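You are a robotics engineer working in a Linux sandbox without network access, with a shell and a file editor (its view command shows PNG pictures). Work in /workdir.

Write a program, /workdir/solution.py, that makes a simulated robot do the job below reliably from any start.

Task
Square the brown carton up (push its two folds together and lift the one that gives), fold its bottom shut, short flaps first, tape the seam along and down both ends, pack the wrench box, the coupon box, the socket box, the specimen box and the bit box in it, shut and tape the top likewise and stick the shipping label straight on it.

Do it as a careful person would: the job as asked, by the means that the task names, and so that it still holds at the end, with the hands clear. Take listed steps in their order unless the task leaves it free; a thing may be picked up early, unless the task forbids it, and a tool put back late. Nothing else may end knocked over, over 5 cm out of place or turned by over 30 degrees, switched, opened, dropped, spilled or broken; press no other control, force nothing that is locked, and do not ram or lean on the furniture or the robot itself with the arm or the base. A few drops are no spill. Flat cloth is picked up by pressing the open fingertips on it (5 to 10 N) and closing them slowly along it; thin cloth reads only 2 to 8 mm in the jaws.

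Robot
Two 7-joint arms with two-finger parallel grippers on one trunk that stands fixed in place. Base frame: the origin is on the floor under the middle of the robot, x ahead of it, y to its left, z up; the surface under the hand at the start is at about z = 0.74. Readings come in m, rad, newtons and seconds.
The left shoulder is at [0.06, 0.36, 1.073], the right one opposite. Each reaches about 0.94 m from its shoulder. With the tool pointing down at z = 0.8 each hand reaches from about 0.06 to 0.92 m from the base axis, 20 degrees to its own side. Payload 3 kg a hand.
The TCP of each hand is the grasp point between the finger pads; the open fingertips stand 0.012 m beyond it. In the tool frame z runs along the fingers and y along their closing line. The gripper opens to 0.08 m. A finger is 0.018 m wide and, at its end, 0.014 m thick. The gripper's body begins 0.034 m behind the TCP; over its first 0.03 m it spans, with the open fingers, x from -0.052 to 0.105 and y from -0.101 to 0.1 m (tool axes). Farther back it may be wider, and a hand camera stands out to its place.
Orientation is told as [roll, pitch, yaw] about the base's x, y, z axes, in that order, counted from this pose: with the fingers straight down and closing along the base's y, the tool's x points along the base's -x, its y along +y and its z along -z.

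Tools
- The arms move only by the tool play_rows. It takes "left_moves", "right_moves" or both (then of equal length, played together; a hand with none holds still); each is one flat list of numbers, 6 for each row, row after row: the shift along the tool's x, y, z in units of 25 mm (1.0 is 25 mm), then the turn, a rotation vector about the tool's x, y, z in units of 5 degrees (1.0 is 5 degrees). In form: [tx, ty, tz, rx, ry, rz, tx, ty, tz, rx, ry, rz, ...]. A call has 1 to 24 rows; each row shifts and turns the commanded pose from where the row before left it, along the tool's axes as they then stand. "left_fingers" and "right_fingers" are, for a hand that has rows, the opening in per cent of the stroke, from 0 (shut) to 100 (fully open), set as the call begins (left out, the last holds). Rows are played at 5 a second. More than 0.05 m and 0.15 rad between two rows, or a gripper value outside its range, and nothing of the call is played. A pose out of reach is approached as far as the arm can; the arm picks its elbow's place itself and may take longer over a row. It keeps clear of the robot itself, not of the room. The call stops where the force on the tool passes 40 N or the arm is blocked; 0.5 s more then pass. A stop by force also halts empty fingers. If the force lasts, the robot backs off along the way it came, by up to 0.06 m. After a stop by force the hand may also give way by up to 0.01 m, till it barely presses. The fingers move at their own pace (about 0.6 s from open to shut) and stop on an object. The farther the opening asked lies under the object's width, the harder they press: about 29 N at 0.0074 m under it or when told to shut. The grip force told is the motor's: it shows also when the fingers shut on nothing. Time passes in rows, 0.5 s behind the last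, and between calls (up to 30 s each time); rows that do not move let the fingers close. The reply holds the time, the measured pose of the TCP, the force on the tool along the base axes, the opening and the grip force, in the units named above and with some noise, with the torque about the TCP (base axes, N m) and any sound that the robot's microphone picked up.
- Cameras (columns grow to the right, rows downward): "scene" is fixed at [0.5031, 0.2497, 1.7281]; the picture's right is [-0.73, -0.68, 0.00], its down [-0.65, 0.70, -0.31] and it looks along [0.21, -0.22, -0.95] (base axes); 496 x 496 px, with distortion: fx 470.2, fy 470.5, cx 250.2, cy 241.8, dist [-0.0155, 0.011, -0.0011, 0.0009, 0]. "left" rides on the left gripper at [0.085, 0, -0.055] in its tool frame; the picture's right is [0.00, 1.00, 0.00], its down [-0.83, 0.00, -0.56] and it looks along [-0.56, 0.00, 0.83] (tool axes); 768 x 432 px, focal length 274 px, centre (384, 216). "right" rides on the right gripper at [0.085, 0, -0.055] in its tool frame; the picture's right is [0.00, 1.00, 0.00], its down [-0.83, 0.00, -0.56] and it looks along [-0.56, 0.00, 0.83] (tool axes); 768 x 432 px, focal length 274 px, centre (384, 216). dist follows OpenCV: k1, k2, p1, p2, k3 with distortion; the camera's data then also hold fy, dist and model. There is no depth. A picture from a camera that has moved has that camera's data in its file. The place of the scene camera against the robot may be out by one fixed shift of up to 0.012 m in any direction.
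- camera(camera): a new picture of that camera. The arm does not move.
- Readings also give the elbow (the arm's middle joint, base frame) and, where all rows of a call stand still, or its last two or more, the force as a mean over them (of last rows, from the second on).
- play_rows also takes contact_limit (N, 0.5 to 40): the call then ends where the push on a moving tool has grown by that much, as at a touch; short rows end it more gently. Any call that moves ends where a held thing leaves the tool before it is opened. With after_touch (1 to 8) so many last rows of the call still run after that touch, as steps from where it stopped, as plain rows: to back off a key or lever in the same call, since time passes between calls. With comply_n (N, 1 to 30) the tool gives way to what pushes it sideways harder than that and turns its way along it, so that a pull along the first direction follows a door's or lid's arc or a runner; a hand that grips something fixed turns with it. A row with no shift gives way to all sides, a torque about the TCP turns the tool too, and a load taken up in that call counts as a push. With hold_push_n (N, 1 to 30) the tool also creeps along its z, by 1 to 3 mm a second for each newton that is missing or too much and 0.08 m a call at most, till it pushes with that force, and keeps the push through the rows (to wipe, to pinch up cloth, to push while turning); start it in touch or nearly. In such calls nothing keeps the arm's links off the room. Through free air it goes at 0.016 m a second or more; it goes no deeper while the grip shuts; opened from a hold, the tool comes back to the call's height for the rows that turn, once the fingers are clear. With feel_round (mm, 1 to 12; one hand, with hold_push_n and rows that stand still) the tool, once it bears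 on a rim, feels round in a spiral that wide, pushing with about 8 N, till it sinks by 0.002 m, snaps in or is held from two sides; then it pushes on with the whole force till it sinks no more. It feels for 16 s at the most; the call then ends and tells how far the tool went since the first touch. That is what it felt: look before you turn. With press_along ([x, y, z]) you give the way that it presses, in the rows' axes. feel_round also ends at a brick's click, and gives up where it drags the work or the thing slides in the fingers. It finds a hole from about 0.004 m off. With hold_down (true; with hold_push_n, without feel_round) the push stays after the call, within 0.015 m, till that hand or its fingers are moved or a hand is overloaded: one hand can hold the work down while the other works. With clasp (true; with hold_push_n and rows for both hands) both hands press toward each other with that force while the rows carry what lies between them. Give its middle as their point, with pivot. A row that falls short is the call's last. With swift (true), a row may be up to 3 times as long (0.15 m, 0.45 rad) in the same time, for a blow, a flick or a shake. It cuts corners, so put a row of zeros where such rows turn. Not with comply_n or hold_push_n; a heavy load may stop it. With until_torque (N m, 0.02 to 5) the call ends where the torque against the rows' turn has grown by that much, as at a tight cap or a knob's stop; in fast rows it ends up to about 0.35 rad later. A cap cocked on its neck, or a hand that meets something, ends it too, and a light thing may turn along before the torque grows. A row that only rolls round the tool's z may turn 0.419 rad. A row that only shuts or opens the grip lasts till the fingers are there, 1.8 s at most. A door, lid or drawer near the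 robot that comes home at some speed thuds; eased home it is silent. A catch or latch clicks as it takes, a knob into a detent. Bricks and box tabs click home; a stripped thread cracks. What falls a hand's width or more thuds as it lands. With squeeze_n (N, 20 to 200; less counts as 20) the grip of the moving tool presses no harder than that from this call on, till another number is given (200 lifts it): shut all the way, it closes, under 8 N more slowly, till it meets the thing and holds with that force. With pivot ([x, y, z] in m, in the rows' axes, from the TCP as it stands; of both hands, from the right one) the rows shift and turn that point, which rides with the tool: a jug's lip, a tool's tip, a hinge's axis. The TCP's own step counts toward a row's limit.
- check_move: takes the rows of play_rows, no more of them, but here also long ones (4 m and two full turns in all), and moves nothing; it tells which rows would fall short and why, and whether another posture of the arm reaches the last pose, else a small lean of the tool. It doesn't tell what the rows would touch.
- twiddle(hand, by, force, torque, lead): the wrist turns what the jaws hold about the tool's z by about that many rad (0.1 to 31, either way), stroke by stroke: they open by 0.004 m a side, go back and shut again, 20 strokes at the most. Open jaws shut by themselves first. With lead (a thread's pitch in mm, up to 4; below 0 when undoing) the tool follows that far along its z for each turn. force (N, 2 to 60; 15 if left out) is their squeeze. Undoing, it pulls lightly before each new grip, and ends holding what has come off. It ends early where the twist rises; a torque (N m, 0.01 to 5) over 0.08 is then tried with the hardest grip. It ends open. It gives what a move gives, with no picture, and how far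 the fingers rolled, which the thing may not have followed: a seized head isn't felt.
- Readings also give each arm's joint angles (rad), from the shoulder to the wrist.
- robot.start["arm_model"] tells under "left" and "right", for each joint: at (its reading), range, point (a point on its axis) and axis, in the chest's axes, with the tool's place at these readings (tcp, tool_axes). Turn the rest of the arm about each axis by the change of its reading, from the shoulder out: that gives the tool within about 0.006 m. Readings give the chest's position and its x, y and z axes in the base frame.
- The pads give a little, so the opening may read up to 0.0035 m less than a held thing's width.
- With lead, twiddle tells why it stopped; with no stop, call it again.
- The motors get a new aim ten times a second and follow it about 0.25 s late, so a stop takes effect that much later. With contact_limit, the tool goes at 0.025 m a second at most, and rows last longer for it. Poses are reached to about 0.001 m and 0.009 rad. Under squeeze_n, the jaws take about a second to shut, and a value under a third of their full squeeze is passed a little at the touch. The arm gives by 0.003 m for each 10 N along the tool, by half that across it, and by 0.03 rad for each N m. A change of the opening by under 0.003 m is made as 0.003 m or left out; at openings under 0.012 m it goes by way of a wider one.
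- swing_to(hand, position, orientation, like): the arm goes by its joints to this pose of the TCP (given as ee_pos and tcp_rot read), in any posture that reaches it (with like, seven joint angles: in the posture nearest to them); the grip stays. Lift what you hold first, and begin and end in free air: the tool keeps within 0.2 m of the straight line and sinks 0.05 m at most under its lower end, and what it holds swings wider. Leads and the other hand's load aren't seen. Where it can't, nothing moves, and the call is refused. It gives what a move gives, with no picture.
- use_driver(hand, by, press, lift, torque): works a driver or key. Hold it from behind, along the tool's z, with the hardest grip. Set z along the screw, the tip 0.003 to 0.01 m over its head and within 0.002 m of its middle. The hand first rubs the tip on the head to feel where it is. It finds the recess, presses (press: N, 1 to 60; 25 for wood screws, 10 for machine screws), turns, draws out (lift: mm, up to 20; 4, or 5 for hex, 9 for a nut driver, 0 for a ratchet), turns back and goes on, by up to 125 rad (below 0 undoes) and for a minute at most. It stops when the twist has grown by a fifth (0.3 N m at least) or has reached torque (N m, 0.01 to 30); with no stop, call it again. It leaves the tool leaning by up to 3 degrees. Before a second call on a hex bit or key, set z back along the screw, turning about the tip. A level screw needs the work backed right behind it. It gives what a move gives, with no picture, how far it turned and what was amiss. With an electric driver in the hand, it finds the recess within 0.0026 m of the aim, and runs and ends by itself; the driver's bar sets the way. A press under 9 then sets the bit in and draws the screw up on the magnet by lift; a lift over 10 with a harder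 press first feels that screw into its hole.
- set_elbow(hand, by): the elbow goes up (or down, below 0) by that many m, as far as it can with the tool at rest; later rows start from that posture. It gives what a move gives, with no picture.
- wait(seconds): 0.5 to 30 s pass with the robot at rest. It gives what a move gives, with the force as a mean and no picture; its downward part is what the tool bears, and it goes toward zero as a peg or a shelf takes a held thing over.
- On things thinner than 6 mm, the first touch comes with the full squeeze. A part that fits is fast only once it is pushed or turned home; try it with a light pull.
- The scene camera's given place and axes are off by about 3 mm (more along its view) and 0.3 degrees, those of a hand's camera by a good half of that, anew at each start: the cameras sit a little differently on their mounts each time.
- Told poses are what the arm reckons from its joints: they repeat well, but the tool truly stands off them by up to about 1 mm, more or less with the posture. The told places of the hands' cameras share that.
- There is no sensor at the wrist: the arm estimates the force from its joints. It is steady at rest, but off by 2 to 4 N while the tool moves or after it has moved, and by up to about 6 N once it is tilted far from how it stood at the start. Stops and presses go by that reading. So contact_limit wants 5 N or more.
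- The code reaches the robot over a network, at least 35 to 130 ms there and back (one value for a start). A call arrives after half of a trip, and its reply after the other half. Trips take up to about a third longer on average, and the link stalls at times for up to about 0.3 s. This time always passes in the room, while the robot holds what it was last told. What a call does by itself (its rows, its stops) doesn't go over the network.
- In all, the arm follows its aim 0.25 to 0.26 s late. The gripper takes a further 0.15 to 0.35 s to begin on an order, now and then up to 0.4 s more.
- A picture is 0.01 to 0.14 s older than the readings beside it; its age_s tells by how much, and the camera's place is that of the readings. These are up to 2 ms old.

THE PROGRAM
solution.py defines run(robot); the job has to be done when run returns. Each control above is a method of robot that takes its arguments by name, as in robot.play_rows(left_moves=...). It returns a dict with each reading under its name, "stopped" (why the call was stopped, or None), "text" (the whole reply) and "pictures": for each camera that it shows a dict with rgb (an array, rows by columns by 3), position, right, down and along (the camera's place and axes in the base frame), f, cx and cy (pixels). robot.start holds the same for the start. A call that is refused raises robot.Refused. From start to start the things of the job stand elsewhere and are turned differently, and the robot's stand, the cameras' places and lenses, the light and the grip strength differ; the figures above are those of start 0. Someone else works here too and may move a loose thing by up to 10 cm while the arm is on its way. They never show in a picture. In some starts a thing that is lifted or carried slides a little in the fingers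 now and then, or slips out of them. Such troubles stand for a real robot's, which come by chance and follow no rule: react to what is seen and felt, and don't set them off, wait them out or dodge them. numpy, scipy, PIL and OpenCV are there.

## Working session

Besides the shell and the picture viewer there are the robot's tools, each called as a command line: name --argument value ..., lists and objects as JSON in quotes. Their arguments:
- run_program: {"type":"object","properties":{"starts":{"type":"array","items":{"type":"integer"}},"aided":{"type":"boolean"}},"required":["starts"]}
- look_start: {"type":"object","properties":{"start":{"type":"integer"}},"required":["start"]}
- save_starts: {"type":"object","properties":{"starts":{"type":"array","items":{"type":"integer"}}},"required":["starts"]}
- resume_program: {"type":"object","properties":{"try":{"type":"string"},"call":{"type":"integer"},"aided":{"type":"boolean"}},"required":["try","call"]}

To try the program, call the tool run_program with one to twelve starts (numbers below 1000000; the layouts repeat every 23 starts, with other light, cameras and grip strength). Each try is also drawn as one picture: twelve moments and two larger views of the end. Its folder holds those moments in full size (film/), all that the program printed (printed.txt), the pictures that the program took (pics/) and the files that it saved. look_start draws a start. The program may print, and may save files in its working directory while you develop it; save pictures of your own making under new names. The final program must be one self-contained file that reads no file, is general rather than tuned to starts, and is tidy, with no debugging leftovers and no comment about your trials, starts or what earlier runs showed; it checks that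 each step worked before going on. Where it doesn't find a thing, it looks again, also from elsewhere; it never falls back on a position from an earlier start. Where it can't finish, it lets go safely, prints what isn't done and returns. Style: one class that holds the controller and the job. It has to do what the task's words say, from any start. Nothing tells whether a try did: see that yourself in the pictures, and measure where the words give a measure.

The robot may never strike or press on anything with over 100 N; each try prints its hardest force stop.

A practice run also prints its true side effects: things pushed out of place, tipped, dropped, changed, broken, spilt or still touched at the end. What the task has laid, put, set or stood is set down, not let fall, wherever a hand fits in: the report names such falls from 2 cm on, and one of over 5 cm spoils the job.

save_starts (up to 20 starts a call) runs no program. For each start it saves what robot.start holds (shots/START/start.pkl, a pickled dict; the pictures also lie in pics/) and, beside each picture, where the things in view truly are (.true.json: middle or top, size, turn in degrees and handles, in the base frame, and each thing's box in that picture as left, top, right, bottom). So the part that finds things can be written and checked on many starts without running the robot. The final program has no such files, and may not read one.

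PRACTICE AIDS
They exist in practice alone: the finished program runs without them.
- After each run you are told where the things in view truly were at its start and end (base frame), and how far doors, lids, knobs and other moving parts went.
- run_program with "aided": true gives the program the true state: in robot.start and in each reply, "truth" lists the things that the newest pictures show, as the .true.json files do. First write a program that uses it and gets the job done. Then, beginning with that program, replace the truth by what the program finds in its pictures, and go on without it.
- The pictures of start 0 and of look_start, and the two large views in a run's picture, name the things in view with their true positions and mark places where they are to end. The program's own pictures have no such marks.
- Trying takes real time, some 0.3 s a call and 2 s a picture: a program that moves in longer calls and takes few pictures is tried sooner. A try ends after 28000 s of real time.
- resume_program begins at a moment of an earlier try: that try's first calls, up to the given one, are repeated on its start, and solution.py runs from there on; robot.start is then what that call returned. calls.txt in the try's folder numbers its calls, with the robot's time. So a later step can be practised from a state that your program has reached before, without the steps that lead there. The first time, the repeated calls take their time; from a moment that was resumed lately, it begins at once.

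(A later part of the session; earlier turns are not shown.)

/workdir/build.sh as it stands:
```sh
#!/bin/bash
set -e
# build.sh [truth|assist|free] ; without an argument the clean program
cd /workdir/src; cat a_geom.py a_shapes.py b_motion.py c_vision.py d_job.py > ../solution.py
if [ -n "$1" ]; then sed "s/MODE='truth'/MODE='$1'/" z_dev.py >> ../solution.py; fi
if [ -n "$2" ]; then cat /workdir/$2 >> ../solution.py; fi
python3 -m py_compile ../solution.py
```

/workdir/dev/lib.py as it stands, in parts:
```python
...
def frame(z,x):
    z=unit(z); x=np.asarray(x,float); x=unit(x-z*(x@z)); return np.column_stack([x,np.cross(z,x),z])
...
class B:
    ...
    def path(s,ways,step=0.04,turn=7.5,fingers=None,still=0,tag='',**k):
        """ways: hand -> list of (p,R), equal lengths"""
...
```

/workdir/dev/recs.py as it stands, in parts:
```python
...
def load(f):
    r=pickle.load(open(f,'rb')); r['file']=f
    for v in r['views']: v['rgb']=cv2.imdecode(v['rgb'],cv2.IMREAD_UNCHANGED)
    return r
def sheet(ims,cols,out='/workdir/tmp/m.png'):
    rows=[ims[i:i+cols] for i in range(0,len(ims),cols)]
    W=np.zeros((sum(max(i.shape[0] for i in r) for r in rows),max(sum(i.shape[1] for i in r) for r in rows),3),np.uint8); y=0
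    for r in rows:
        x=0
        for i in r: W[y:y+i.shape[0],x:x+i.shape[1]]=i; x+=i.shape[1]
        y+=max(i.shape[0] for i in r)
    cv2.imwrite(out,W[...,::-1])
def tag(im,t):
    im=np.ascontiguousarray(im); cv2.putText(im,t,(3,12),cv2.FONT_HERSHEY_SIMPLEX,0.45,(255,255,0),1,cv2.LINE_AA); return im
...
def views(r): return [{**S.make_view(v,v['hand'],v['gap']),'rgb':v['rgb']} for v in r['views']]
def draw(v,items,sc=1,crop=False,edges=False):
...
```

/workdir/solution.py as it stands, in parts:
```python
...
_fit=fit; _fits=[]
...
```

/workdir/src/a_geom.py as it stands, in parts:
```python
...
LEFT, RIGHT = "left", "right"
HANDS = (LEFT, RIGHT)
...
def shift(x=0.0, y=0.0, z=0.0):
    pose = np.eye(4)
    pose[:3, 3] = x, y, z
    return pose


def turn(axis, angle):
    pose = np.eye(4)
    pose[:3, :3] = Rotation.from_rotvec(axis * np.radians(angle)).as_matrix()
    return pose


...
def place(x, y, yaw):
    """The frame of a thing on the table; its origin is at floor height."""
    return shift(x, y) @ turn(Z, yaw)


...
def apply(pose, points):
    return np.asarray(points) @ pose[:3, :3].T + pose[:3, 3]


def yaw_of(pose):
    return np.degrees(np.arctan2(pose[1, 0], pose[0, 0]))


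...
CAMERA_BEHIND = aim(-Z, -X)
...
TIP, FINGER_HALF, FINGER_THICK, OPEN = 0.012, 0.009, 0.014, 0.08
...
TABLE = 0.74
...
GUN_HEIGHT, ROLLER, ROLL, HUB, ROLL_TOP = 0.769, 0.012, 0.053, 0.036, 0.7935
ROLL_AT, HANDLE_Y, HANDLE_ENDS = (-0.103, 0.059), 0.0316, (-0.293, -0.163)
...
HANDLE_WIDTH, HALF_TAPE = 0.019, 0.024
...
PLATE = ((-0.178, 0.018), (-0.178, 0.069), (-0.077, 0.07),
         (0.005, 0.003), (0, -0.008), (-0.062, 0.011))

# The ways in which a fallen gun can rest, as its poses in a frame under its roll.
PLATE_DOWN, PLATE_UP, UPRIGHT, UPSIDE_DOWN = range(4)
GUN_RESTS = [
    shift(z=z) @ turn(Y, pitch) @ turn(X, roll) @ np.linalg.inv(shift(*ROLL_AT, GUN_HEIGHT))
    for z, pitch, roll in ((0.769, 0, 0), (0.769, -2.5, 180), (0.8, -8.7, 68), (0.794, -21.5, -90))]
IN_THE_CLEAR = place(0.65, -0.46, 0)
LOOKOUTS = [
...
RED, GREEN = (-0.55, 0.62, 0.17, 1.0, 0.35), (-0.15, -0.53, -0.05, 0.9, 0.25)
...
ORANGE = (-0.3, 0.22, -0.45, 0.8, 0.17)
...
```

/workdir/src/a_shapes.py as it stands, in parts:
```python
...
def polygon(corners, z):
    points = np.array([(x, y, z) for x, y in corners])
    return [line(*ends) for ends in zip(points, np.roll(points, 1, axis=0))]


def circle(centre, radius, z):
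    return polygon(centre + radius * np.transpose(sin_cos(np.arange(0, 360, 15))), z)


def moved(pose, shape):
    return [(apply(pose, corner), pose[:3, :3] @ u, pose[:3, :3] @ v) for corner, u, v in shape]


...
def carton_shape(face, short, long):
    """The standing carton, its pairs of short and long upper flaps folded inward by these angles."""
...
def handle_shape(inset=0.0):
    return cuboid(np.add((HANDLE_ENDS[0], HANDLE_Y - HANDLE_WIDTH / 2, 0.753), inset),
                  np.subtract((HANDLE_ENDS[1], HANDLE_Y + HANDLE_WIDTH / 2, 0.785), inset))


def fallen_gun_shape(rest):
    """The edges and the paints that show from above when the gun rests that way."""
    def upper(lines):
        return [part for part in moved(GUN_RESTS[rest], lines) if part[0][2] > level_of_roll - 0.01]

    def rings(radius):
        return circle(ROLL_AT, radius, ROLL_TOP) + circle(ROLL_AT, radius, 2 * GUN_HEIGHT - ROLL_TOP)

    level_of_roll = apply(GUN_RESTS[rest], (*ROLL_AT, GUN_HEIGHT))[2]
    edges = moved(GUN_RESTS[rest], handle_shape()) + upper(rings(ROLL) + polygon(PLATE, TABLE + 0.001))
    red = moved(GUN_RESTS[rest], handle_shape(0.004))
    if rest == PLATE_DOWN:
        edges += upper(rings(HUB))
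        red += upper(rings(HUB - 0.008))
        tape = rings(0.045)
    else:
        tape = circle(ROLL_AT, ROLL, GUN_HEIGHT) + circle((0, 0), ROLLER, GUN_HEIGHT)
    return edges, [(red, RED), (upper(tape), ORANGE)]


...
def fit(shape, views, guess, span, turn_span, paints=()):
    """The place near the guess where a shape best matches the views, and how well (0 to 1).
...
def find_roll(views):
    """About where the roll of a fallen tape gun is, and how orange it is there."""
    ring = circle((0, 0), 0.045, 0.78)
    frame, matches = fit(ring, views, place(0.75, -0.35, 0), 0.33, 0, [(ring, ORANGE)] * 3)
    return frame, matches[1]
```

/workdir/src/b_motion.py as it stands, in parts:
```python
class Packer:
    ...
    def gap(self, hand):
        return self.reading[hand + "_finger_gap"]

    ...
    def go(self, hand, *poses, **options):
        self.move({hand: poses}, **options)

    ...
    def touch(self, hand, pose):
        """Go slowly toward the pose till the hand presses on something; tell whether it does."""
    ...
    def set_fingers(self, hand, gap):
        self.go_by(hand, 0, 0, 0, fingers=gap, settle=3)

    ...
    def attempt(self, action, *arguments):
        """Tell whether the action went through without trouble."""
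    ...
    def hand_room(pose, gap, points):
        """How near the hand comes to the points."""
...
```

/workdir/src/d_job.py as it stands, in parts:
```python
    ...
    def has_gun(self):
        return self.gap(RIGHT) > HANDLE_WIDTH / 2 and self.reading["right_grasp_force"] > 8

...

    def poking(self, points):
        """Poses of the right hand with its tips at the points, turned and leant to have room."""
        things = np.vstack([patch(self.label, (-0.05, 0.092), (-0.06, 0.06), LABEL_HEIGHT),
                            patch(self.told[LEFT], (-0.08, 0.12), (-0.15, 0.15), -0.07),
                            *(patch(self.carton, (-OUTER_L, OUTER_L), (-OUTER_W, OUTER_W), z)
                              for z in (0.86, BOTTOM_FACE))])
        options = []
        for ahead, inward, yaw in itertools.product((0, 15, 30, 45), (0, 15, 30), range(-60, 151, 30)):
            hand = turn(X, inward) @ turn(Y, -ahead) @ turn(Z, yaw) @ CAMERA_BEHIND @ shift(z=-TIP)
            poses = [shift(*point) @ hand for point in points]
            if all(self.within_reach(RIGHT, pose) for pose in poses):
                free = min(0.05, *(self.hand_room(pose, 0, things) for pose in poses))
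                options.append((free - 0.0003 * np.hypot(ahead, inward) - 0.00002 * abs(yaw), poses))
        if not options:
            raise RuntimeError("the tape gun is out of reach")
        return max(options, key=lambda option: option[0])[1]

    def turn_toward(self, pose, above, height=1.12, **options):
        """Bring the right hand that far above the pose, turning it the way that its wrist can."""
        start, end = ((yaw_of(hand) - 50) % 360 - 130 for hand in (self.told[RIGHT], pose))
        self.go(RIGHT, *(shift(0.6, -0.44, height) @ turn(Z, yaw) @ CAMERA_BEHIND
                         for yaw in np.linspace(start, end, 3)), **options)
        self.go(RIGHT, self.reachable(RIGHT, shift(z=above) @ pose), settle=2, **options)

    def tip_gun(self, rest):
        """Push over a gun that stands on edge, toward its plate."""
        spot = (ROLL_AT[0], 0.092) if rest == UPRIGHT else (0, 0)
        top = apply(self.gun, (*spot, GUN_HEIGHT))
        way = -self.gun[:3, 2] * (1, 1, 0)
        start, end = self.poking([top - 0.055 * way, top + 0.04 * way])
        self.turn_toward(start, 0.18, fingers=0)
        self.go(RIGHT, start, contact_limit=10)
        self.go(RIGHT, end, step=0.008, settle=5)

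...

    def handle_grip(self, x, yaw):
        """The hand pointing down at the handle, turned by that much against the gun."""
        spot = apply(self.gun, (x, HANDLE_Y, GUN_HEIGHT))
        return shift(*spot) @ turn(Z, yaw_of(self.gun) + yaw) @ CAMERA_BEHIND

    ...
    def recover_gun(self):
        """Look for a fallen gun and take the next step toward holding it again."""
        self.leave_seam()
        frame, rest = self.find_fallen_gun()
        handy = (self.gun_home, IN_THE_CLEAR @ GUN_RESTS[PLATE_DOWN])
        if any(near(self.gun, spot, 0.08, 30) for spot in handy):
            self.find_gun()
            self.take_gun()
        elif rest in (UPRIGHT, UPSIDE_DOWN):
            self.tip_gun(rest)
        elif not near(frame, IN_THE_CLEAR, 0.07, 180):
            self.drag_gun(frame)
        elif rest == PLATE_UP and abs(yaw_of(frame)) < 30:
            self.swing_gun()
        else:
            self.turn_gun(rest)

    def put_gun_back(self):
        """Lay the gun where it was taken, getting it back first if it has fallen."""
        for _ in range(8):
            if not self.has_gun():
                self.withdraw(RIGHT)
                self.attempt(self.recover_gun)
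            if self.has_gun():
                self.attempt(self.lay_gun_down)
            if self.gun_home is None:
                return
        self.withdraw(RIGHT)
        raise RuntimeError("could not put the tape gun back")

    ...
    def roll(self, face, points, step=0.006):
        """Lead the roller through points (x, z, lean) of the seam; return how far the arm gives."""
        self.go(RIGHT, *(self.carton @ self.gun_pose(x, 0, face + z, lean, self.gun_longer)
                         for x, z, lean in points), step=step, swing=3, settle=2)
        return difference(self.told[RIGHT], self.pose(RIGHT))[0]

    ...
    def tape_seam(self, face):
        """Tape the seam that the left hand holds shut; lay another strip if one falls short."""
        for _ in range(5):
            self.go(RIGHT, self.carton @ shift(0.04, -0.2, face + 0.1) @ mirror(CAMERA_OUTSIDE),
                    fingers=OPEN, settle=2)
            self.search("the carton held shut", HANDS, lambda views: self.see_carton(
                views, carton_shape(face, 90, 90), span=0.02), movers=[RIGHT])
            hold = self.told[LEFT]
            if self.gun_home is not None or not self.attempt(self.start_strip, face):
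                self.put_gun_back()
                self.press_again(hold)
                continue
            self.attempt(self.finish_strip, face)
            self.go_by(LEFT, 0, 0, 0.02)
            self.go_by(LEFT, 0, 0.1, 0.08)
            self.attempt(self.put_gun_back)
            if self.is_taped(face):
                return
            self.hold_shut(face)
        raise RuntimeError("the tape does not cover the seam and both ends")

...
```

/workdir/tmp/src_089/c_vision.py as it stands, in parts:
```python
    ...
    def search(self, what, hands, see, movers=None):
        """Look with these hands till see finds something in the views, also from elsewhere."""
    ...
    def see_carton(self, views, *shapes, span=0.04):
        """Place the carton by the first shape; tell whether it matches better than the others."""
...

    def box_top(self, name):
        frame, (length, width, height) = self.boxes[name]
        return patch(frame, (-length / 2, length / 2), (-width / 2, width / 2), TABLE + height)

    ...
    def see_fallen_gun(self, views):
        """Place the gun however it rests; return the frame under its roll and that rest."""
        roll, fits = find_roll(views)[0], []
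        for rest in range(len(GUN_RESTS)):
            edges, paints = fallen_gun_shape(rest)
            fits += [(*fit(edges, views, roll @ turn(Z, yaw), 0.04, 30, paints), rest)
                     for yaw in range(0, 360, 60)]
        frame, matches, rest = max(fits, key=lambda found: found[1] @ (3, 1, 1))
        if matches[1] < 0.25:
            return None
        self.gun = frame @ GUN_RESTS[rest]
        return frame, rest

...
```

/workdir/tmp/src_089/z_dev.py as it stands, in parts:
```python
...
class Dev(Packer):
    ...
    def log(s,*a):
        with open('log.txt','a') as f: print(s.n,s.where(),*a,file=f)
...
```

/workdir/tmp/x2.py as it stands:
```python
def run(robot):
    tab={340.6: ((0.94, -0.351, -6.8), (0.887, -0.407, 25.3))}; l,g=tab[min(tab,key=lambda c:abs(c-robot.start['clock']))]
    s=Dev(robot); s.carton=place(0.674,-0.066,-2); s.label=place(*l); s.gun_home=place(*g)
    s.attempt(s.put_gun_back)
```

View /workdir/tmp/m.png

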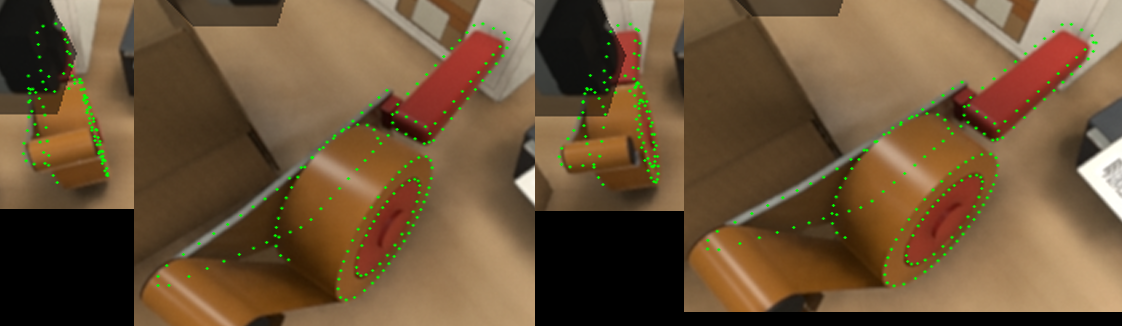

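```bash
cd /workdir && for r in 078 082 085 086 087 088; do d=$(ls -d runs/${r}*); echo == $d; grep -n -A9 "def tip_gun" $d/solution.py | tail -8; cut -c1-200 $d/printed.txt | head -12; done; cat dev/g2.py; grep -n "gun ok\|label ok" runs/089_start121/log.txt; sed -n 80,90p runs/089_start121/calls.txt | cut -c1-120
```

```text
== runs/078_start54
1038-        spot = (ROLL_AT[0], 0.092) if rest == UPRIGHT else (0, 0)
1039-        top = apply(self.gun, (*spot, GUN_HEIGHT))
1040-        way = -self.gun[:3, 2] * (1, 1, 0)
1041-        start, end = self.poking([top - 0.055 * way, top + 0.04 * way])
1042-        self.turn_toward(start, 0.18, fingers=0)
1043-        self.go(RIGHT, shift(z=0.05) @ start)
1044-        self.go(RIGHT, start, contact_limit=10)
1045-        self.go(RIGHT, end, step=0.008, settle=5)
5 fallen 3 [0.775 -0.299] -131 None
18 fallen 3 [0.760 -0.252] -172 None
31 fallen 0 [0.748 -0.191] -169 None
@ 35 ['recover_gun:1101', 'drag_gun:1055'] Trouble in recover_gun: the fingers missed the tape gun
43 fallen 0 [0.747 -0.191] -170 None
46 drag_gun:1053 stopped in row 5 (right hand): the force on the tool passed its limit at 45 N (the reading
@ 46 ['recover_gun:1101', 'drag_gun:1053', 'go:487'] Trouble in recover_gun: the move was stopped: stopped in row 5 (right hand): the force on the tool passed its limit at 45 N (the readings are from 
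54 fallen 0 [0.746 -0.191] -170 None
57 drag_gun:1053 stopped in row 5 (right hand): the force on the tool passed its limit at 49 N (the reading
@ 57 ['recover_gun:1101', 'drag_gun:1053', 'go:487'] Trouble in recover_gun: the move was stopped: stopped in row 5 (right hand): the force on the tool passed its limit at 49 N (the readings are from 
65 fallen 0 [0.747 -0.192] -169 None
@ 69 ['recover_gun:1101', 'drag_gun:1055'] Trouble in recover_gun: the fingers missed the tape gun
== runs/082_start35
1042-        spot = (ROLL_AT[0], 0.092) if rest == UPRIGHT else (0, 0)
1043-        top = apply(self.gun, (*spot, GUN_HEIGHT))
1044-        way = -self.gun[:3, 2] * (1, 1, 0)
1045-        start, end = self.poking([top - 0.055 * way, top + 0.04 * way])
1046-        self.turn_toward(start, 0.18, fingers=0)
1047-        self.go(RIGHT, start, contact_limit=10)
1048-        self.go(RIGHT, end, step=0.008, settle=5)
1049-
G0; 5 fallen 2 [0.899 -0.195] 165 None
8 tip_gun:1047 the right forearm leant on something, up to 26 N
9 tip_gun:1048 the right forearm leant on something, up to 26 N
18 fallen 2 [0.857 -0.220] 95 None
21 tip_gun:1047 stopped in row 5 (right hand): the force on the tool changed by as much as was asked; the 
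@ 21 ['recover_gun:1107', 'tip_gun:1047', 'go:487'] Trouble in recover_gun: the move was stopped: stopped in row 5 (right hand): the force on the tool changed by as much as was asked; the commanded po
29 fallen 2 [0.850 -0.240] 176 None
33 tip_gun:1048 stopped in row 10 (right hand): the force on the tool passed its limit at 42 N (the readin
@ 33 ['recover_gun:1107', 'tip_gun:1048', 'go:487'] Trouble in recover_gun: the move was stopped: stopped in row 10 (right hand): the force on the tool passed its limit at 42 N (the readings are from 
41 fallen 3 [0.871 -0.269] -134 None
53 fallen 3 [0.870 -0.267] -134 None
65 fallen 3 [0.871 -0.269] -134 None
== runs/085_start47
1042-        spot = (ROLL_AT[0], 0.092) if rest == UPRIGHT else (0, 0)
1043-        top = apply(self.gun, (*spot, GUN_HEIGHT))
1044-        way = -self.gun[:3, 2] * (1, 1, 0)
1045-        start, end = self.poking([top - 0.055 * way, top + 0.04 * way])
1046-        self.turn_toward(start, 0.18, fingers=0)
1047-        self.go(RIGHT, start, contact_limit=10)
1048-        self.go(RIGHT, end, step=0.008, settle=5)
1049-
G3; 8 fallen 2 [0.831 -0.528] 7 None
20 fallen 0 [0.804 -0.470] 14 None
m [70 151] 
== runs/086_start46
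1046-        spot = (ROLL_AT[0], 0.092) if rest == UPRIGHT else (0, 0)
1047-        top = apply(self.gun, (*spot, GUN_HEIGHT))
1048-        way = -self.gun[:3, 2] * (1, 1, 0)
1049-        start, end = self.poking([top - 0.055 * way, top + 0.04 * way])
1050-        self.turn_toward(start, 0.18, fingers=0)
1051-        self.go(RIGHT, start, contact_limit=10)
1052-        self.go(RIGHT, end, step=0.008, settle=5)
1053-
G0; 5 fallen 1 [0.767 -0.355] -112 None
9 touch:503 stopped in row 16 (right hand): the force on the tool changed by as much as was asked; the
18 fallen 1 [0.659 -0.453] -111 None
@ 42 ['recover_gun:1103', 'search:595'] Trouble in recover_gun: the tape gun is not to be seen
@ 51 ['recover_gun:1103', 'search:595'] Trouble in recover_gun: the tape gun is not to be seen
@ 60 ['recover_gun:1103', 'search:595'] Trouble in recover_gun: the tape gun is not to be seen
@ 69 ['recover_gun:1103', 'search:595'] Trouble in recover_gun: the tape gun is not to be seen
@ 78 ['recover_gun:1103', 'search:595'] Trouble in recover_gun: the tape gun is not to be seen
@ 87 ['recover_gun:1103', 'search:595'] Trouble in recover_gun: the tape gun is not to be seen
@ 87 ['put_gun_back:1665', 'put_gun_back:1132'] Trouble in put_gun_back: could not put the tape gun back
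== runs/087_start35
1046-        spot = (ROLL_AT[0], 0.092) if rest == UPRIGHT else (0, 0)
1047-        top = apply(self.gun, (*spot, GUN_HEIGHT))
1048-        way = -self.gun[:3, 2] * (1, 1, 0)
1049-        start, end = self.poking([top - 0.055 * way, top + 0.04 * way])
1050-        self.turn_toward(start, 0.18, fingers=0)
1051-        self.go(RIGHT, start, contact_limit=10)
1052-        self.go(RIGHT, end, step=0.008, settle=5)
1053-
G0; 5 fallen 3 [0.854 -0.206] 176 None
17 fallen 0 [0.903 -0.072] 124 None
20 drag_gun:1060 right hand out of reach, approached as far as the arm can: row 2 (row 2: the arm would mee
@ 20 ['recover_gun:1115', 'drag_gun:1060', 'go:487'] Trouble in recover_gun: the right hand fell short of its pose
28 fallen 0 [0.903 -0.073] 124 None
31 drag_gun:1060 right hand out of reach, approached as far as the arm can: row 2 (row 2: the arm would mee
@ 31 ['recover_gun:1115', 'drag_gun:1060', 'go:487'] Trouble in recover_gun: the right hand fell short of its pose
39 fallen 0 [0.904 -0.072] 124 None
42 drag_gun:1060 right hand out of reach, approached as far as the arm can: row 2 (row 2: the arm would mee
@ 42 ['recover_gun:1115', 'drag_gun:1060', 'go:487'] Trouble in recover_gun: the right hand fell short of its pose
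50 fallen 0 [0.903 -0.071] 124 None
53 drag_gun:1060 right hand out of reach, approached as far as the arm can: row 2 (row 2: the arm would mee
== runs/088_start46
1050-        spot = (ROLL_AT[0], 0.092) if rest == UPRIGHT else (0, 0)
1051-        top = apply(self.gun, (*spot, GUN_HEIGHT))
1052-        way = -self.gun[:3, 2] * (1, 1, 0)
1053-        start, end = self.poking([top - 0.055 * way, top + 0.04 * way])
1054-        self.turn_toward(start, 0.18, fingers=0)
1055-        self.go(RIGHT, start, contact_limit=10)
1056-        self.go(RIGHT, end, step=0.008, settle=5)
1057-
G0; 9 fallen 1 [0.654 -0.456] 2 None
32 fallen 0 [0.669 -0.492] -10 None
m [37 164] 
import re,sys
tab={}
for a in sys.argv[2:]:
    run,call=a.split(':'); st=run.split('start')[1]
    t=open(f'/workdir/runs/068_start{st}/log.txt').read()
    g=lambda k:tuple(map(float,re.search(k+r' ok (?:\[[ \d]+\] )+\[([\d.]+) ([-\d.]+)\] ([-\d.]+)',t).groups()))
    clock=float(re.search(rf'^{call} ([\d.]+) s',open(f'/workdir/runs/{run}/calls.txt').read(),re.M).group(1))
    tab[clock]=(g('label'),g('gun'))
print(tab)
open('/workdir/tmp/x2.py','w').write(f'''def run(robot):
    tab={tab}; l,g=tab[min(tab,key=lambda c:abs(c-robot.start['clock']))]
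    s=Dev(robot); s.carton=place(0.674,-0.066,-2); s.label=place(*l); s.gun_home=place(*g)
    s.attempt(s.put_gun_back)
''')
5:3 survey:708 gun ok [34 76] [0.909 -0.515] 16.4 
6:3 survey:708 label ok [36 76 41] [0.939 -0.335] -6.3 
95:81 find_gun:975 gun ok [33 78] [0.910 -0.516] 16.6 moved [0 -1] 
80 195.4 s play_rows
81 195.5 s camera
82 200.0 s play_rows
83 202.9 s play_rows
84 204.9 s play_rows
85 205.0 s camera
86 208.6 s play_rows
87 213.8 s play_rows
88 217.2 s play_rows
89 221.0 s play_rows
90 223.0 s play_rows
```

```bash
cd /workdir && python3 - <<'EOF'
import sys; sys.path.insert(0,'dev'); from ed import sub
sub('a_shapes.py','''def fallen_gun_shape(rest):
    """The edges and the paints that show from above when the gun rests that way."""
    def upper(lines):
        return [part for part in moved(GUN_RESTS[rest], lines) if part[0][2] > level_of_roll - 0.01]

    def rings(radius):
        return circle(ROLL_AT, radius, ROLL_TOP) + circle(ROLL_AT, radius, 2 * GUN_HEIGHT - ROLL_TOP)

    level_of_roll = apply(GUN_RESTS[rest], (*ROLL_AT, GUN_HEIGHT))[2]
    edges = moved(GUN_RESTS[rest], handle_shape()) + upper(rings(ROLL) + polygon(PLATE, TABLE + 0.001))
    red = moved(GUN_RESTS[rest], handle_shape(0.004))
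    if rest == PLATE_DOWN:
        edges += upper(rings(HUB))
        red += upper(rings(HUB - 0.008))
        tape = rings(0.045)
    else:
        tape = circle(ROLL_AT, ROLL, GUN_HEIGHT) + circle((0, 0), ROLLER, GUN_HEIGHT)
    return edges, [(red, RED), (upper(tape), ORANGE)]
''','''def fallen_gun_shape(rest, eye):
    """The edges and the paints that show from the eye when the gun rests that way."""
    def upper(lines):
        return [part for part in moved(pose, lines) if part[0][2] > level_of_roll - 0.01]

    pose = GUN_RESTS[rest]
    level_of_roll = apply(pose, (*ROLL_AT, GUN_HEIGHT))[2]
    edges, red = moved(pose, handle_shape()), moved(pose, handle_shape(0.004))
    edges += upper(circle(ROLL_AT, ROLL, 2 * GUN_HEIGHT - ROLL_TOP) + polygon(PLATE, TABLE + 0.001))
    tape = upper(circle(ROLL_AT, ROLL, GUN_HEIGHT) + circle((0, 0), ROLLER, GUN_HEIGHT))
    if apply(np.linalg.inv(pose), eye)[2] > ROLL_TOP + 0.03:
        edges += moved(pose, circle(ROLL_AT, ROLL, ROLL_TOP) + circle(ROLL_AT, HUB, ROLL_TOP))
        red += moved(pose, circle(ROLL_AT, HUB - 0.008, ROLL_TOP))
        tape += moved(pose, circle(ROLL_AT, 0.045, ROLL_TOP))
    else:
        edges += upper(circle(ROLL_AT, ROLL, ROLL_TOP))
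    return edges, [(red, RED), (tape, ORANGE)]
''')
sub('c_vision.py','''        for rest in range(len(GUN_RESTS)):
            edges, paints = fallen_gun_shape(rest)
            fits += [(*fit(edges, views, roll @ turn(Z, yaw), 0.04, 30, paints), rest)
                     for yaw in range(0, 360, 60)]
''','''        for rest, yaw in itertools.product(range(len(GUN_RESTS)), range(0, 360, 60)):
            guess = roll @ turn(Z, yaw)
            edges, paints = fallen_gun_shape(rest, apply(np.linalg.inv(guess), views[-1]["eye"]))
            fits.append((*fit(edges, views, guess, 0.04, 30, paints), rest))
''')
sub('a_geom.py','(0.794, -21.5, -90)','(0.794, -15, -90)')
EOF
./build.sh dev; cat > tmp/g6.py <<'EOF'
import sys,glob,time; sys.path.insert(0,'/workdir/dev')
from recs import *
from solution import *
from solution import _fit
from multiprocessing import Pool
cases=[('089_start121',92,94,3),('089_start121',104,106,3),('089_start121',156,158,3),('089_start121',169,171,0),('087',3,5,3),('087',15,17,0),('082',3,5,3),('082',16,18,3),('082',27,29,3),('082',39,41,3),('078',3,5,3),('078',16,18,3),('078',29,31,0),('085',6,8,2),('085',18,20,0),('081',3,5,1),('083',3,5,0),('084',4,6,0),('086',3,5,1),('088',7,9,1)]
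def one(c):
    cv2.setNumThreads(1)
    run,a,b,true=c
    V=[views(load(glob.glob(f'runs/{run}*/look_{n:03d}*')[0]))[0] for n in (a,b)]; t=time.time()
    g,_=find_roll(V)
    res=[]
    for rest in range(4):
        o=[]
        for y in range(0,360,60):
            e,p=fallen_gun_shape(rest,apply(np.linalg.inv(g@turn(Z,y)),V[-1]['eye'])); o.append((*_fit(e,V,g@turn(Z,y),0.04,30,p),e))
        res.append(max(o,key=lambda r:r[1]@(3,1,1)))
    sc=[m@(3,1,1) for f,m,e in res]; b=int(np.argmax(sc))
    print(c,g[:2,3].round(2),'best',b,res[b][0][:2,3].round(3),round(yaw_of(res[b][0])),*[(m*100).astype(int) for f,m,e in res],round(time.time()-t),flush=True)
    im=draw(V[1],[(res[b][2],res[b][0],(0,255,255))],2,True); k=270/max(im.shape)
    return tag(cv2.resize(im,None,fx=k,fy=k,interpolation=cv2.INTER_AREA),f'{run[:3]} {a} r{b}')
with Pool(2) as p: R=p.map(one,cases)
sheet(R,5)
EOF
time python3 tmp/g6.py
```

```text
('089_start121', 169, 171, 0) [ 0.82 -0.22] best 2 [ 0.82  -0.212] -8 [12 46 35] [ 8 30 37] [17 25 58] [10 52 41] 27
('089_start121', 92, 94, 3) [ 0.75 -0.22] best 3 [ 0.798 -0.24 ] -159 [ 9 31 22] [ 4 55 18] [10 35 55] [16 44 37] 28
('087', 3, 5, 3) [ 0.85 -0.2 ] best 3 [ 0.854 -0.207] 171 [ 9 38 27] [ 8 40 18] [ 6 45 54] [18 52 45] 26
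('089_start121', 104, 106, 3) [ 0.81 -0.23] best 3 [ 0.802 -0.238] -167 [ 9 41 29] [ 7 67 15] [14 63 33] [18 59 44] 27
('087', 15, 17, 0) [ 0.9  -0.11] best 0 [ 0.902 -0.072] 124 [25 72 14] [14 55 11] [ 9 63 15] [ 8 55  8] 24
('089_start121', 156, 158, 3) [ 0.82 -0.23] best 3 [ 0.818 -0.236] 176 [10 37 24] [10 47 13] [11 43 63] [18 53 42] 26
('082', 3, 5, 3) [ 0.85 -0.2 ] best 3 [ 0.856 -0.206] 172 [ 8 38 27] [ 8 42 19] [ 6 43 55] [19 51 45] 23
('082', 39, 41, 3) [ 0.84 -0.28] best 2 [ 0.874 -0.238] -144 [ 6 36 13] [ 5 73 23] [10 76 13] [ 5 28 28] 23
('082', 16, 18, 3) [ 0.83 -0.23] best 3 [ 0.831 -0.266] -176 [10 32 23] [ 8 45 16] [11 34 53] [15 52 38] 25
('078', 3, 5, 3) [ 0.76 -0.28] best 2 [ 0.762 -0.286] -140 [ 6 17 20] [ 6 43 14] [11 23 42] [ 6 19 36] 26
('082', 27, 29, 3) [ 0.83 -0.23] best 3 [ 0.832 -0.266] -175 [ 9 33 25] [ 8 45 16] [11 34 52] [15 52 36] 28
('078', 16, 18, 3) [ 0.78 -0.22] best 3 [ 0.762 -0.252] -176 [ 9 34 28] [ 7 42 28] [13 42 49] [17 57 39] 29
('078', 29, 31, 0) [ 0.76 -0.18] best 0 [ 0.748 -0.191] -169 [27 60 33] [ 6 59 22] [11 61 10] [ 4 50 36] 28
('081', 3, 5, 1) [ 0.76 -0.38] best 1 [ 0.768 -0.356] -112 [12 28 14] [18 49 37] [ 7  2 58] [ 5 34 28] 29
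('085', 6, 8, 2) [ 0.84 -0.52] best 2 [ 0.818 -0.528] 8 [11 48 38] [ 6 55 35] [21 49 60] [ 7 48 30] 27
('083', 3, 5, 0) [ 0.78 -0.2 ] best 0 [ 0.809 -0.182] -135 [24 61 29] [ 7 61  9] [ 6 50 27] [ 4 45 23] 27
('085', 18, 20, 0) [ 0.81 -0.47] best 0 [ 0.805 -0.469] 14 [26 70 31] [ 9 72  3] [10 38 20] [ 6 49 11] 25
('084', 4, 6, 0) [ 0.68 -0.18] best 0 [ 0.67 -0.2 ] -173 [26 57 30] [ 9 62 21] [14 67  7] [ 8 43 27] 27
('086', 3, 5, 1) [ 0.76 -0.38] best 1 [ 0.768 -0.355] -112 [12 28 15] [18 49 36] [ 6  1 59] [ 5 35 28] 27
('088', 7, 9, 1) [ 0.65 -0.47] best 1 [ 0.654 -0.456] 2 [12 31 11] [21 56 16] [ 6 31 16] [ 7 44  2] 29
real	5m3.965s
user	9m12.424s
sys	0m1.016s
```

View /workdir/tmp/m.png

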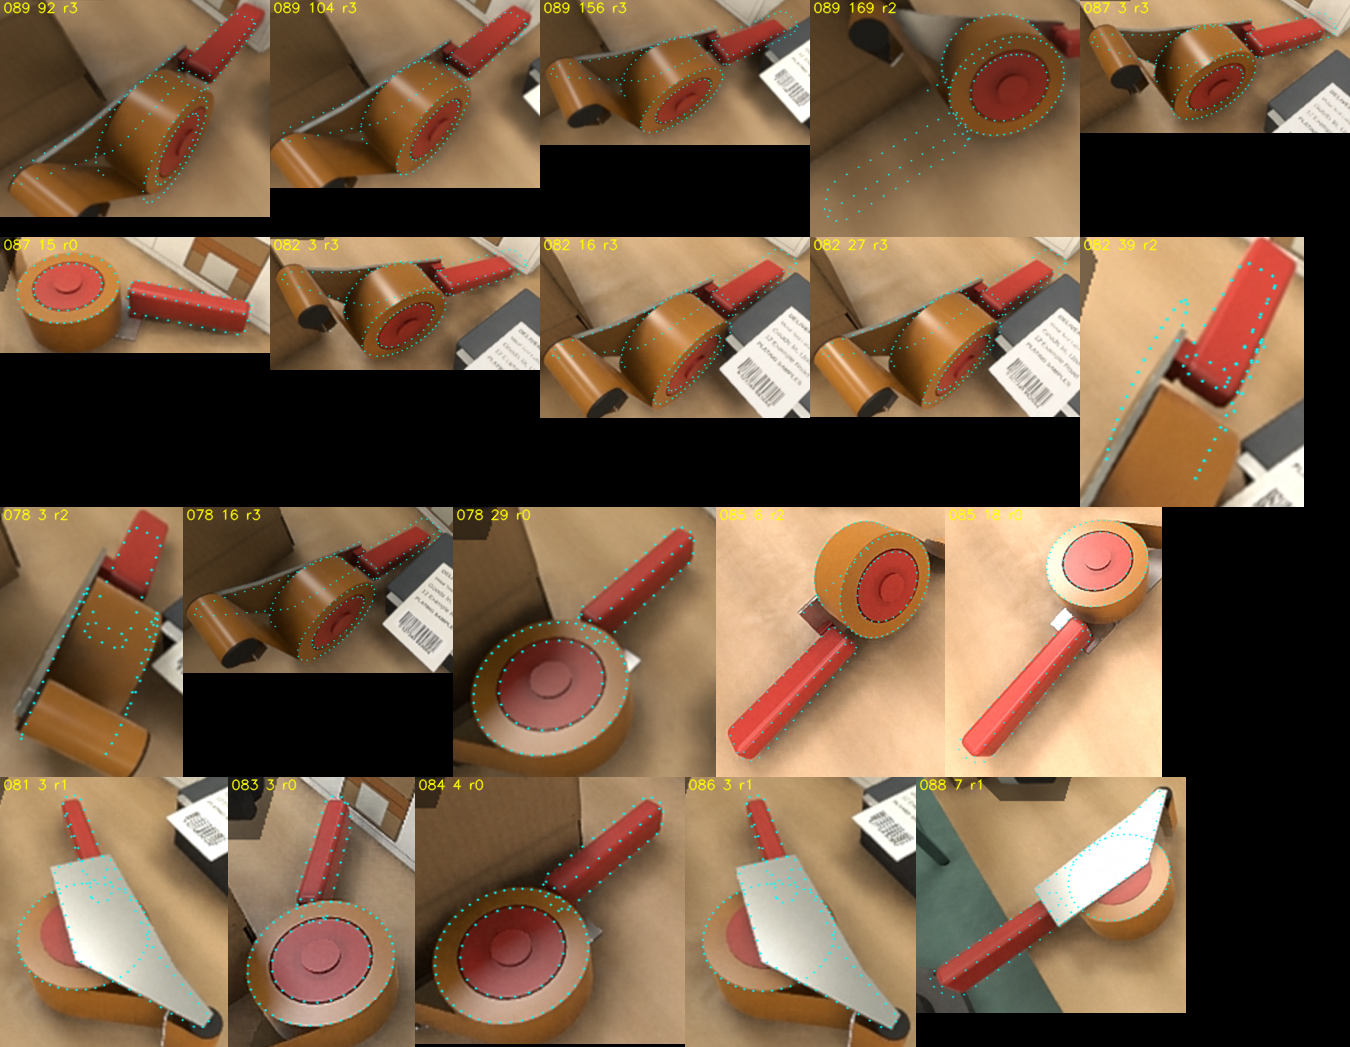

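```bash
cd /workdir && python3 - <<'EOF'
import sys,re; sys.path.insert(0,'dev'); from ed import sub
s=open('src/d_job.py').read()
a=s.index('    def tip_gun(self, rest):'); b=s.index('    def handle_grip(self, x, yaw):')
sub('d_job.py',s[a:b],'''    def way_round_carton(self, frame):
        corners = [self.carton @ shift(x, y) for x, y in ((0.13, -0.145), (0, -0.22))]
        return [spot for spot in corners if spot[1, 3] < frame[1, 3]]

    def right_gun(self, frame, rest):
        """Lead a gun that stands on edge into the clear by its top, and lean it onto its plate."""
        def holding(spot, lean=0):
            foot = place(*spot[:2, 3], 25) @ shift(along, 0.028 * side, TABLE + 0.005)
            return (foot @ turn(X, -side * lean) @ shift(0, -0.028 * side, top[2] - TABLE)
                    @ CAMERA_BEHIND)

        top = apply(self.gun, (*((ROLL_AT[0], 0.09) if rest == UPRIGHT else (0, 0)), GUN_HEIGHT))
        heading = turn(Z, (yaw_of(frame) + 65) % 180 - 65)
        along = (top - frame[:3, 3]) @ heading[:3, 0]
        side = -np.sign(self.gun[:3, 2] @ heading[:3, 1])
        grip = self.poking([top - TIP * Z], [yaw_of(heading)], OPEN)[0]
        self.turn_toward(grip, 0.15, fingers=OPEN)
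        self.go(RIGHT, grip, step=0.02, settle=1, contact_limit=10)
        self.set_fingers(RIGHT, 0)
        if self.gap(RIGHT) < HALF_TAPE:
            raise RuntimeError("the fingers missed the tape gun")
        goal = IN_THE_CLEAR @ shift(0, -0.075 * side)
        self.go(RIGHT, *map(holding, self.way_round_carton(frame) + [goal]), holding(goal, 20),
                holding(goal, 45), step=0.015, settle=2)
        self.set_fingers(RIGHT, OPEN)

    def drag_gun(self, frame):
        """Press on the roll and draw the gun round the carton into the clear."""
        spots = [frame, *self.way_round_carton(frame), IN_THE_CLEAR]
        poses = self.poking([apply(spot, (0, 0, ROLL_TOP)) for spot in spots], range(-60, 151, 30), 0)
        self.turn_toward(poses[0], 0.22, fingers=0.02)
        self.go(RIGHT, shift(z=0.025) @ poses[0], contact_limit=10)
        if not self.touch(RIGHT, shift(z=-0.01) @ poses[0]):
            raise RuntimeError("the fingers missed the tape gun")
        sunk = shift(z=self.told[RIGHT][2, 3] - poses[0][2, 3] - 0.004)
        self.go(RIGHT, *(sunk @ pose for pose in poses), step=0.012, settle=2)

''')
sub('d_job.py','def poking(self, points):','def poking(self, points, yaws, gap):')
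sub('d_job.py','(0, 15, 30), range(-60, 151, 30)):','(0, 15, 30), yaws):')
sub('d_job.py','self.hand_room(pose, 0, things) for pose in poses','self.hand_room(pose, gap, things) for pose in poses')
sub('d_job.py','''        elif rest in (UPRIGHT, UPSIDE_DOWN):
            self.tip_gun(rest)''','''        elif rest not in (PLATE_DOWN, PLATE_UP):
            self.right_gun(frame, rest)''')
sub('d_job.py','''        for _ in range(8):
            if not self.has_gun():''','''        for _ in range(10):
            if not self.has_gun():''')
sub('a_geom.py','''# The ways in which a fallen gun can rest, as its poses in a frame under its roll.
PLATE_DOWN, PLATE_UP, UPRIGHT, UPSIDE_DOWN = range(4)''','''# The ways in which a fallen gun can rest, as its poses in a frame under its roll. In the
# last two it stands upside down on its roll.
PLATE_DOWN, PLATE_UP, UPRIGHT = range(3)''')
sub('a_geom.py','''((0.769, 0, 0), (0.769, -2.5, 180), (0.8, -8.7, 68), (0.794, -15, -90))]''','''((0.769, 0, 0), (0.769, -2.5, 180), (0.8, -8.7, 68),
                           (0.794, -21.5, -90), (0.794, -11, -90))]''')
sub('d_job.py','''            self.search("the carton held shut", HANDS, lambda views: self.see_carton(
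                views, carton_shape(face, 90, 90), span=0.02), movers=[RIGHT])
''','''            self.search("the carton held shut", HANDS,
                        lambda views: self.see_held_carton(views, face), movers=[RIGHT])
''')
sub('c_vision.py','''    def box_top(self, name):''','''    def see_held_carton(self, views, face):
        """The holding hand's camera is too near to tell a shut carton, but helps to place it."""
        shut = carton_shape(face, 90, 90)
        if not self.see_carton(views[1:], shut, span=0.02):
            return False
        self.carton = fit(shut, views, self.carton, 0.01, 3)[0]
        return True

    def box_top(self, name):''')
EOF
cat > dev/g2.py <<'EOF'
import re,sys,glob
tab={}
for a in sys.argv[2:]:
    run,call=a.split(':'); st=run.split('start')[1]
    t=open(glob.glob(f'/workdir/runs/0[68][89]_start{st}/log.txt')[0]).read()
    g=lambda k:tuple(map(float,re.search(k+r' ok (?:\[[ \d]+\] )+\[([\d.]+) ([-\d.]+)\] ([-\d.]+)',t).groups()))
    clock=float(re.search(rf'^{call} ([\d.]+) s',open(f'/workdir/runs/{run}/calls.txt').read(),re.M).group(1))
    tab[clock]=(g('label'),g('gun'))
print(tab)
open('/workdir/tmp/x2.py','w').write(f'''def run(robot):
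    tab={tab}; l,g=tab[min(tab,key=lambda c:abs(c-robot.start['clock']))]
    s=Dev(robot); s.carton=place(0.674,-0.066,-2); s.label=place(*l); s.gun_home=place(*g)
    s.attempt(s.put_gun_back)
''')
EOF
for r in 078_start54 087_start35 085_start47; do echo $r; head -3 runs/$r/calls.txt; grep -c . runs/$r/calls.txt; grep -n -m3 -B3 camera runs/$r/calls.txt | head -0; head -3 runs/$r/log.txt | cut -c1-100; done; ls runs | sed -n '/^07[0-9]/p;/^08[0-8]/p' | tr '\n' ' '
```

```text
078_start54
1 1.4 s play_rows
2 1.4 s camera
3 2.3 s camera
165
1 turn_toward:1032 213s r e[-0.7 0.0 0.3] F[2 -2 -1] g80.0/0 q[-0.0 -0.0 -0.1 2.0 -0.0 1.2 -0.1]
2 turn_toward:1034 214s r e[-0.1 0.0 -0.2] F[4 1 2] g80.0/0 q[-0.0 -0.1 -0.0 2.2 -0.0 1.1 -0.1]
3 recover_gun:1089 look right
087_start35
1 1.6 s play_rows
2 1.6 s camera
3 2.4 s camera
182
1 turn_toward:1040 218s r e[0.4 0.1 -0.2] F[1 0 -0] g80.0/0 q[0.1 -0.0 -0.2 2.0 -0.0 1.2 -0.1]
2 turn_toward:1042 219s r e[-0.1 0.2 0.0] F[2 1 1] g80.0/0 q[0.1 -0.1 -0.2 2.2 -0.0 1.1 -0.1]
3 recover_gun:1103 look right
085_start47
1 1.8 s play_rows
2 1.8 s camera
3 2.7 s camera
339
1 withdraw:518 710s r e[-0.4 0.2 0.0] F[0 0 1] g15.0/0 q[0.1 0.9 -0.4 1.5 0.4 0.8 -0.5]
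2 withdraw:519 711s r e[-0.7 0.9 -0.7] F[1 1 1] g15.0/0 q[0.1 0.8 -0.4 1.5 0.4 0.9 -0.4]
3 withdraw:520 712s r e[1.2 0.4 -0.3] F[2 0 -0] g15.0/0 q[0.1 0.6 -0.5 1.4 0.3 1.2 -0.4]
070_start46 071_start54 072_start71 073_start35 074_start28 075_start50 076_start35 077_start50 078_start54 079_start54 080_start54 081_start46 082_start35 083_start28 084_start50 085_start47 086_start46 087_start35 088_start46 
```

```bash
cd /workdir && for r in 078_start54 087_start35 085_start47; do n=$(tail -1 runs/$r/log.txt | cut -d' ' -f1); t=$(grep -c . runs/$r/calls.txt); echo $r $n $t; done; grep -n "^def run" -A3 runs/078_start54/solution.py runs/087_start35/solution.py runs/085_start47/solution.py | grep tab | cut -c1-300
```

```text
078_start54 72 165
087_start35 89 182
085_start47 31 339
runs/087_start35/solution.py-1678-    tab={211.5: ((0.94, -0.351, -6.8), (0.887, -0.407, 25.3)), 216.2: ((0.894, -0.346, -0.5), (0.889, -0.502, 9.4))}; l,g=tab[min(tab,key=lambda c:abs(c-robot.start['clock']))]
runs/085_start47/solution.py-1671-    tab={211.5: ((0.94, -0.351, -6.8), (0.887, -0.407, 25.3)), 216.2: ((0.894, -0.346, -0.5), (0.889, -0.502, 9.4)), 220.7: ((0.904, -0.291, -0.5), (0.904, -0.52, 16.8)), 206.1: ((0.956, -0.34, 3.4), (0.924, -0.585, -7.9)), 708.3: ((0.895, -0.283, -7.2), (0.918, -0.
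```

```bash
cd /workdir && python3 dev/g2.py 0 089_start121:87 078_start54:93 087_start35:93 085_start47:308 && sed -n 91,95p runs/078_start54/calls.txt && sed -n 91,95p runs/087_start35/calls.txt && sed -n 306,310p runs/085_start47/calls.txt && ./build.sh dev tmp/x2.py
```

```text
{213.8: ((0.939, -0.335, -6.3), (0.909, -0.515, 16.4)), 211.6: ((0.843, -0.342, 4.8), (0.89, -0.56, 2.4)), 216.2: ((0.894, -0.346, -0.5), (0.889, -0.502, 9.4)), 708.3: ((0.895, -0.283, -7.2), (0.918, -0.531, 1.5))}
91 210.8 s play_rows
92 210.8 s camera
93 211.6 s camera
94 213.0 s play_rows
95 214.4 s play_rows
91 215.3 s play_rows
92 215.3 s camera
93 216.2 s camera
94 217.6 s play_rows
95 219.0 s play_rows
306 702.4 s play_rows
307 706.1 s play_rows
308 708.3 s play_rows
309 709.7 s play_rows
310 711.0 s play_rows
```

resume_program --try "089_start121" --call 87

```text
start 121: the program ran to its end; ended at 621 s after 102 calls; force stops 0; side effects: sp carton back bottom is still touched; sp carton front bottom is still touched; picture: runs/090_start121/film.png
truly, at the start (base frame, m): brown carton middle [0.72, -0.015, 0.742], turned -112.0 degrees; wrench box middle [0.793, 0.303, 0.751], turned 28.0 degrees; brown carton inside top [0.681, 0.001, 0.818], turned -112.0 degrees; coupon box middle [0.709, 0.163, 0.752], turned -81.0 degrees; socket box middle [0.633, 0.235, 0.756], turned -97.0 degrees; specimen box middle [0.781, 0.18, 0.755], turned -72.0 degrees; bit box middle [0.885, 0.118, 0.754], turned -72.0 degrees; shipping label middle [0.939, -0.333, 0.815], turned -94.0 degrees; brown carton back wall middle [0.663, -0.154, 0.751], turned to 178.0 degrees (shut 90.0, open 0.0); brown carton back top flap middle [0.743, -0.186, 0.751], turned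 to 0.0 degrees (shut 90.0, open 0.0); brown carton back bottom flap middle [0.583, -0.122, 0.751], turned to 0.0 degrees (shut 90.0, open 0.0); brown carton left bottom flap middle [0.654, 0.044, 0.748], turned to 0.0 degrees (shut 90.0, open 0.0); brown carton front top flap middle [0.8, -0.048, 0.742], turned to 0.0 degrees (shut 90.0, open 0.0); brown carton left wall middle [0.731, 0.013, 0.748], turned to 2.0 degrees (shut 90.0, open 0.0); brown carton front bottom flap middle [0.64, 0.017, 0.742], turned to 0.0 degrees (shut 90.0, open 0.0); brown carton left top flap middle [0.807, -0.018, 0.748], turned to 0.0 degrees (shut 90.0, open 0.0)
truly, at the end (base frame, m): brown carton middle [0.68, 0.011, 0.864], turned 179.0 degrees; wrench box middle [0.793, 0.303, 0.751], turned 28.0 degrees; brown carton inside top [0.678, -0.066, 0.906], turned 179.0 degrees; coupon box middle [0.709, 0.163, 0.752], turned -81.0 degrees; socket box middle [0.633, 0.235, 0.756], turned -97.0 degrees; specimen box middle [0.781, 0.18, 0.755], turned -72.0 degrees; bit box middle [0.885, 0.118, 0.754], turned -72.0 degrees; shipping label middle [0.939, -0.333, 0.815], turned -94.0 degrees; brown carton back bottom flap middle [0.673, -0.105, 0.922], turned to 75.6 degrees (shut 90.0, open 0.0); brown carton front bottom flap middle [0.679, -0.026, 0.922], turned to 75.7 degrees (shut 90.0, open 0.0); brown carton back wall middle [0.672, -0.142, 0.864], turned to 91.8 degrees (shut 90.0, open 0.0); brown carton left bottom flap middle [0.744, -0.066, 0.908], turned to 90.8 degrees (shut 90.0, open 0.0); brown carton right top flap middle [0.569, -0.063, 0.782], turned to 0.0 degrees (shut 90.0, open 0.0); brown carton left wall middle [0.783, -0.068, 0.864], turned to 88.2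 degrees (shut 90.0, open 0.0); brown carton back top flap middle [0.672, -0.142, 0.778], turned to 0.9 degrees (shut 90.0, open 0.0); brown carton front top flap middle [0.68, 0.011, 0.778], turned to 0.5 degrees (shut 90.0, open 0.0)
truly, parts that move: brown carton back wall turns from 90 (shut) to 0 (open) degrees: 178 at the start, 45 to 178 on the way, 91.8 at the end; brown carton back top flap turns from 90 (shut) to 0 (open) degrees: 0 at the start, 0 to 2.6 on the way, 0.9 at the end; brown carton back bottom flap turns from 90 (shut) to 0 (open) degrees: 0 at the start, -2.1 to 89.6 on the way, 75.6 at the end; brown carton left bottom flap turns from 90 (shut) to 0 (open) degrees: 0 at the start, 0 to 150.9 on the way, 90.8 at the end; brown carton front top flap turns from 90 (shut) to 0 (open) degrees: 0 at the start, 0 to 1 on the way, 0.5 at the end; brown carton left wall turns from 90 (shut) to 0 (open) degrees: 2 at the start, 2 to 135 on the way, 88.2 at the end; brown carton front bottom flap turns from 90 (shut) to 0 (open) degrees: 0 at the start, 0 to 89.7 on the way, 75.7 at the end; brown carton left top flap turns from 90 (shut) to 0 (open) degrees: 0 at the start, 0 to 0 on the way, 0 at the end
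G16; 7 fallen 4 [0.799 -0.240] -160 None
12 right_gun:1089 stopped in row 3 (right hand): the held thing left the tool; the commanded pose is now the
@ 12 ['recover_gun:1160', 'right_gun:1089', 'go:507'] Trouble in recover_gun: the move was stopped: stopped in row 3 (right hand): the held thing left the tool; the commanded pose is now the measured one
20 fallen 0 [0.786 -0.219] -139 None
24 touch:523 stopped in row 9 (right hand): the force on the tool changed by as much as was asked; the 
37 fallen 0 [0.645 -0.461] -139 None
46 turn_toward:1065 right hand out of reach, approached as far as the arm can: row 6 (row 6: joint 1, 7 at its
@ 46 ['recover_gun:1166', 'turn_gun:1117', 'turn_toward:1065'] Trouble in recover_gun: the right hand fell short of its pose
49 touch:523 stopped in row 8 (right hand): the force on the tool changed by as much as was asked; the 
54 find_gun:982 right hand out of reach, approached as far as the arm can: row 23 (row 23: joint 1, 7 at i
@ 54 ['lay_gun_down:1038', 'find_gun:982', 'go:507'] Trouble in lay_gun_down: the right hand fell short of its pose
63 fallen 0 [0.666 -0.584] -164 None
67 touch:523 stopped in row 15 (right hand): the force on the tool changed by as much as was asked; the
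79 fallen 0 [0.651 -0.464] -164 None
88 turn_toward:1065 right hand out of reach, approached as far as the arm can: row 6 (row 6: joint 1, 7 at its
@ 88 ['recover_gun:1166', 'turn_gun:1117', 'turn_toward:1065'] Trouble in recover_gun: the right hand fell short of its pose
99 find_gun:982 right hand out of reach, approached as far as the arm can: row 2 (row 2: joint 7 at its en
@ 99 ['lay_gun_down:1038', 'find_gun:982', 'go:507'] Trouble in lay_gun_down: the right hand fell short of its pose
102 withdraw:540 right hand out of reach, approached as far as the arm can: row 2 (row 2: joint 7 at its en
@ 102 ['put_gun_back:1721', 'put_gun_back:1172', 'withdraw:540'] Trouble in put_gun_back: the right hand fell short of its pose
```

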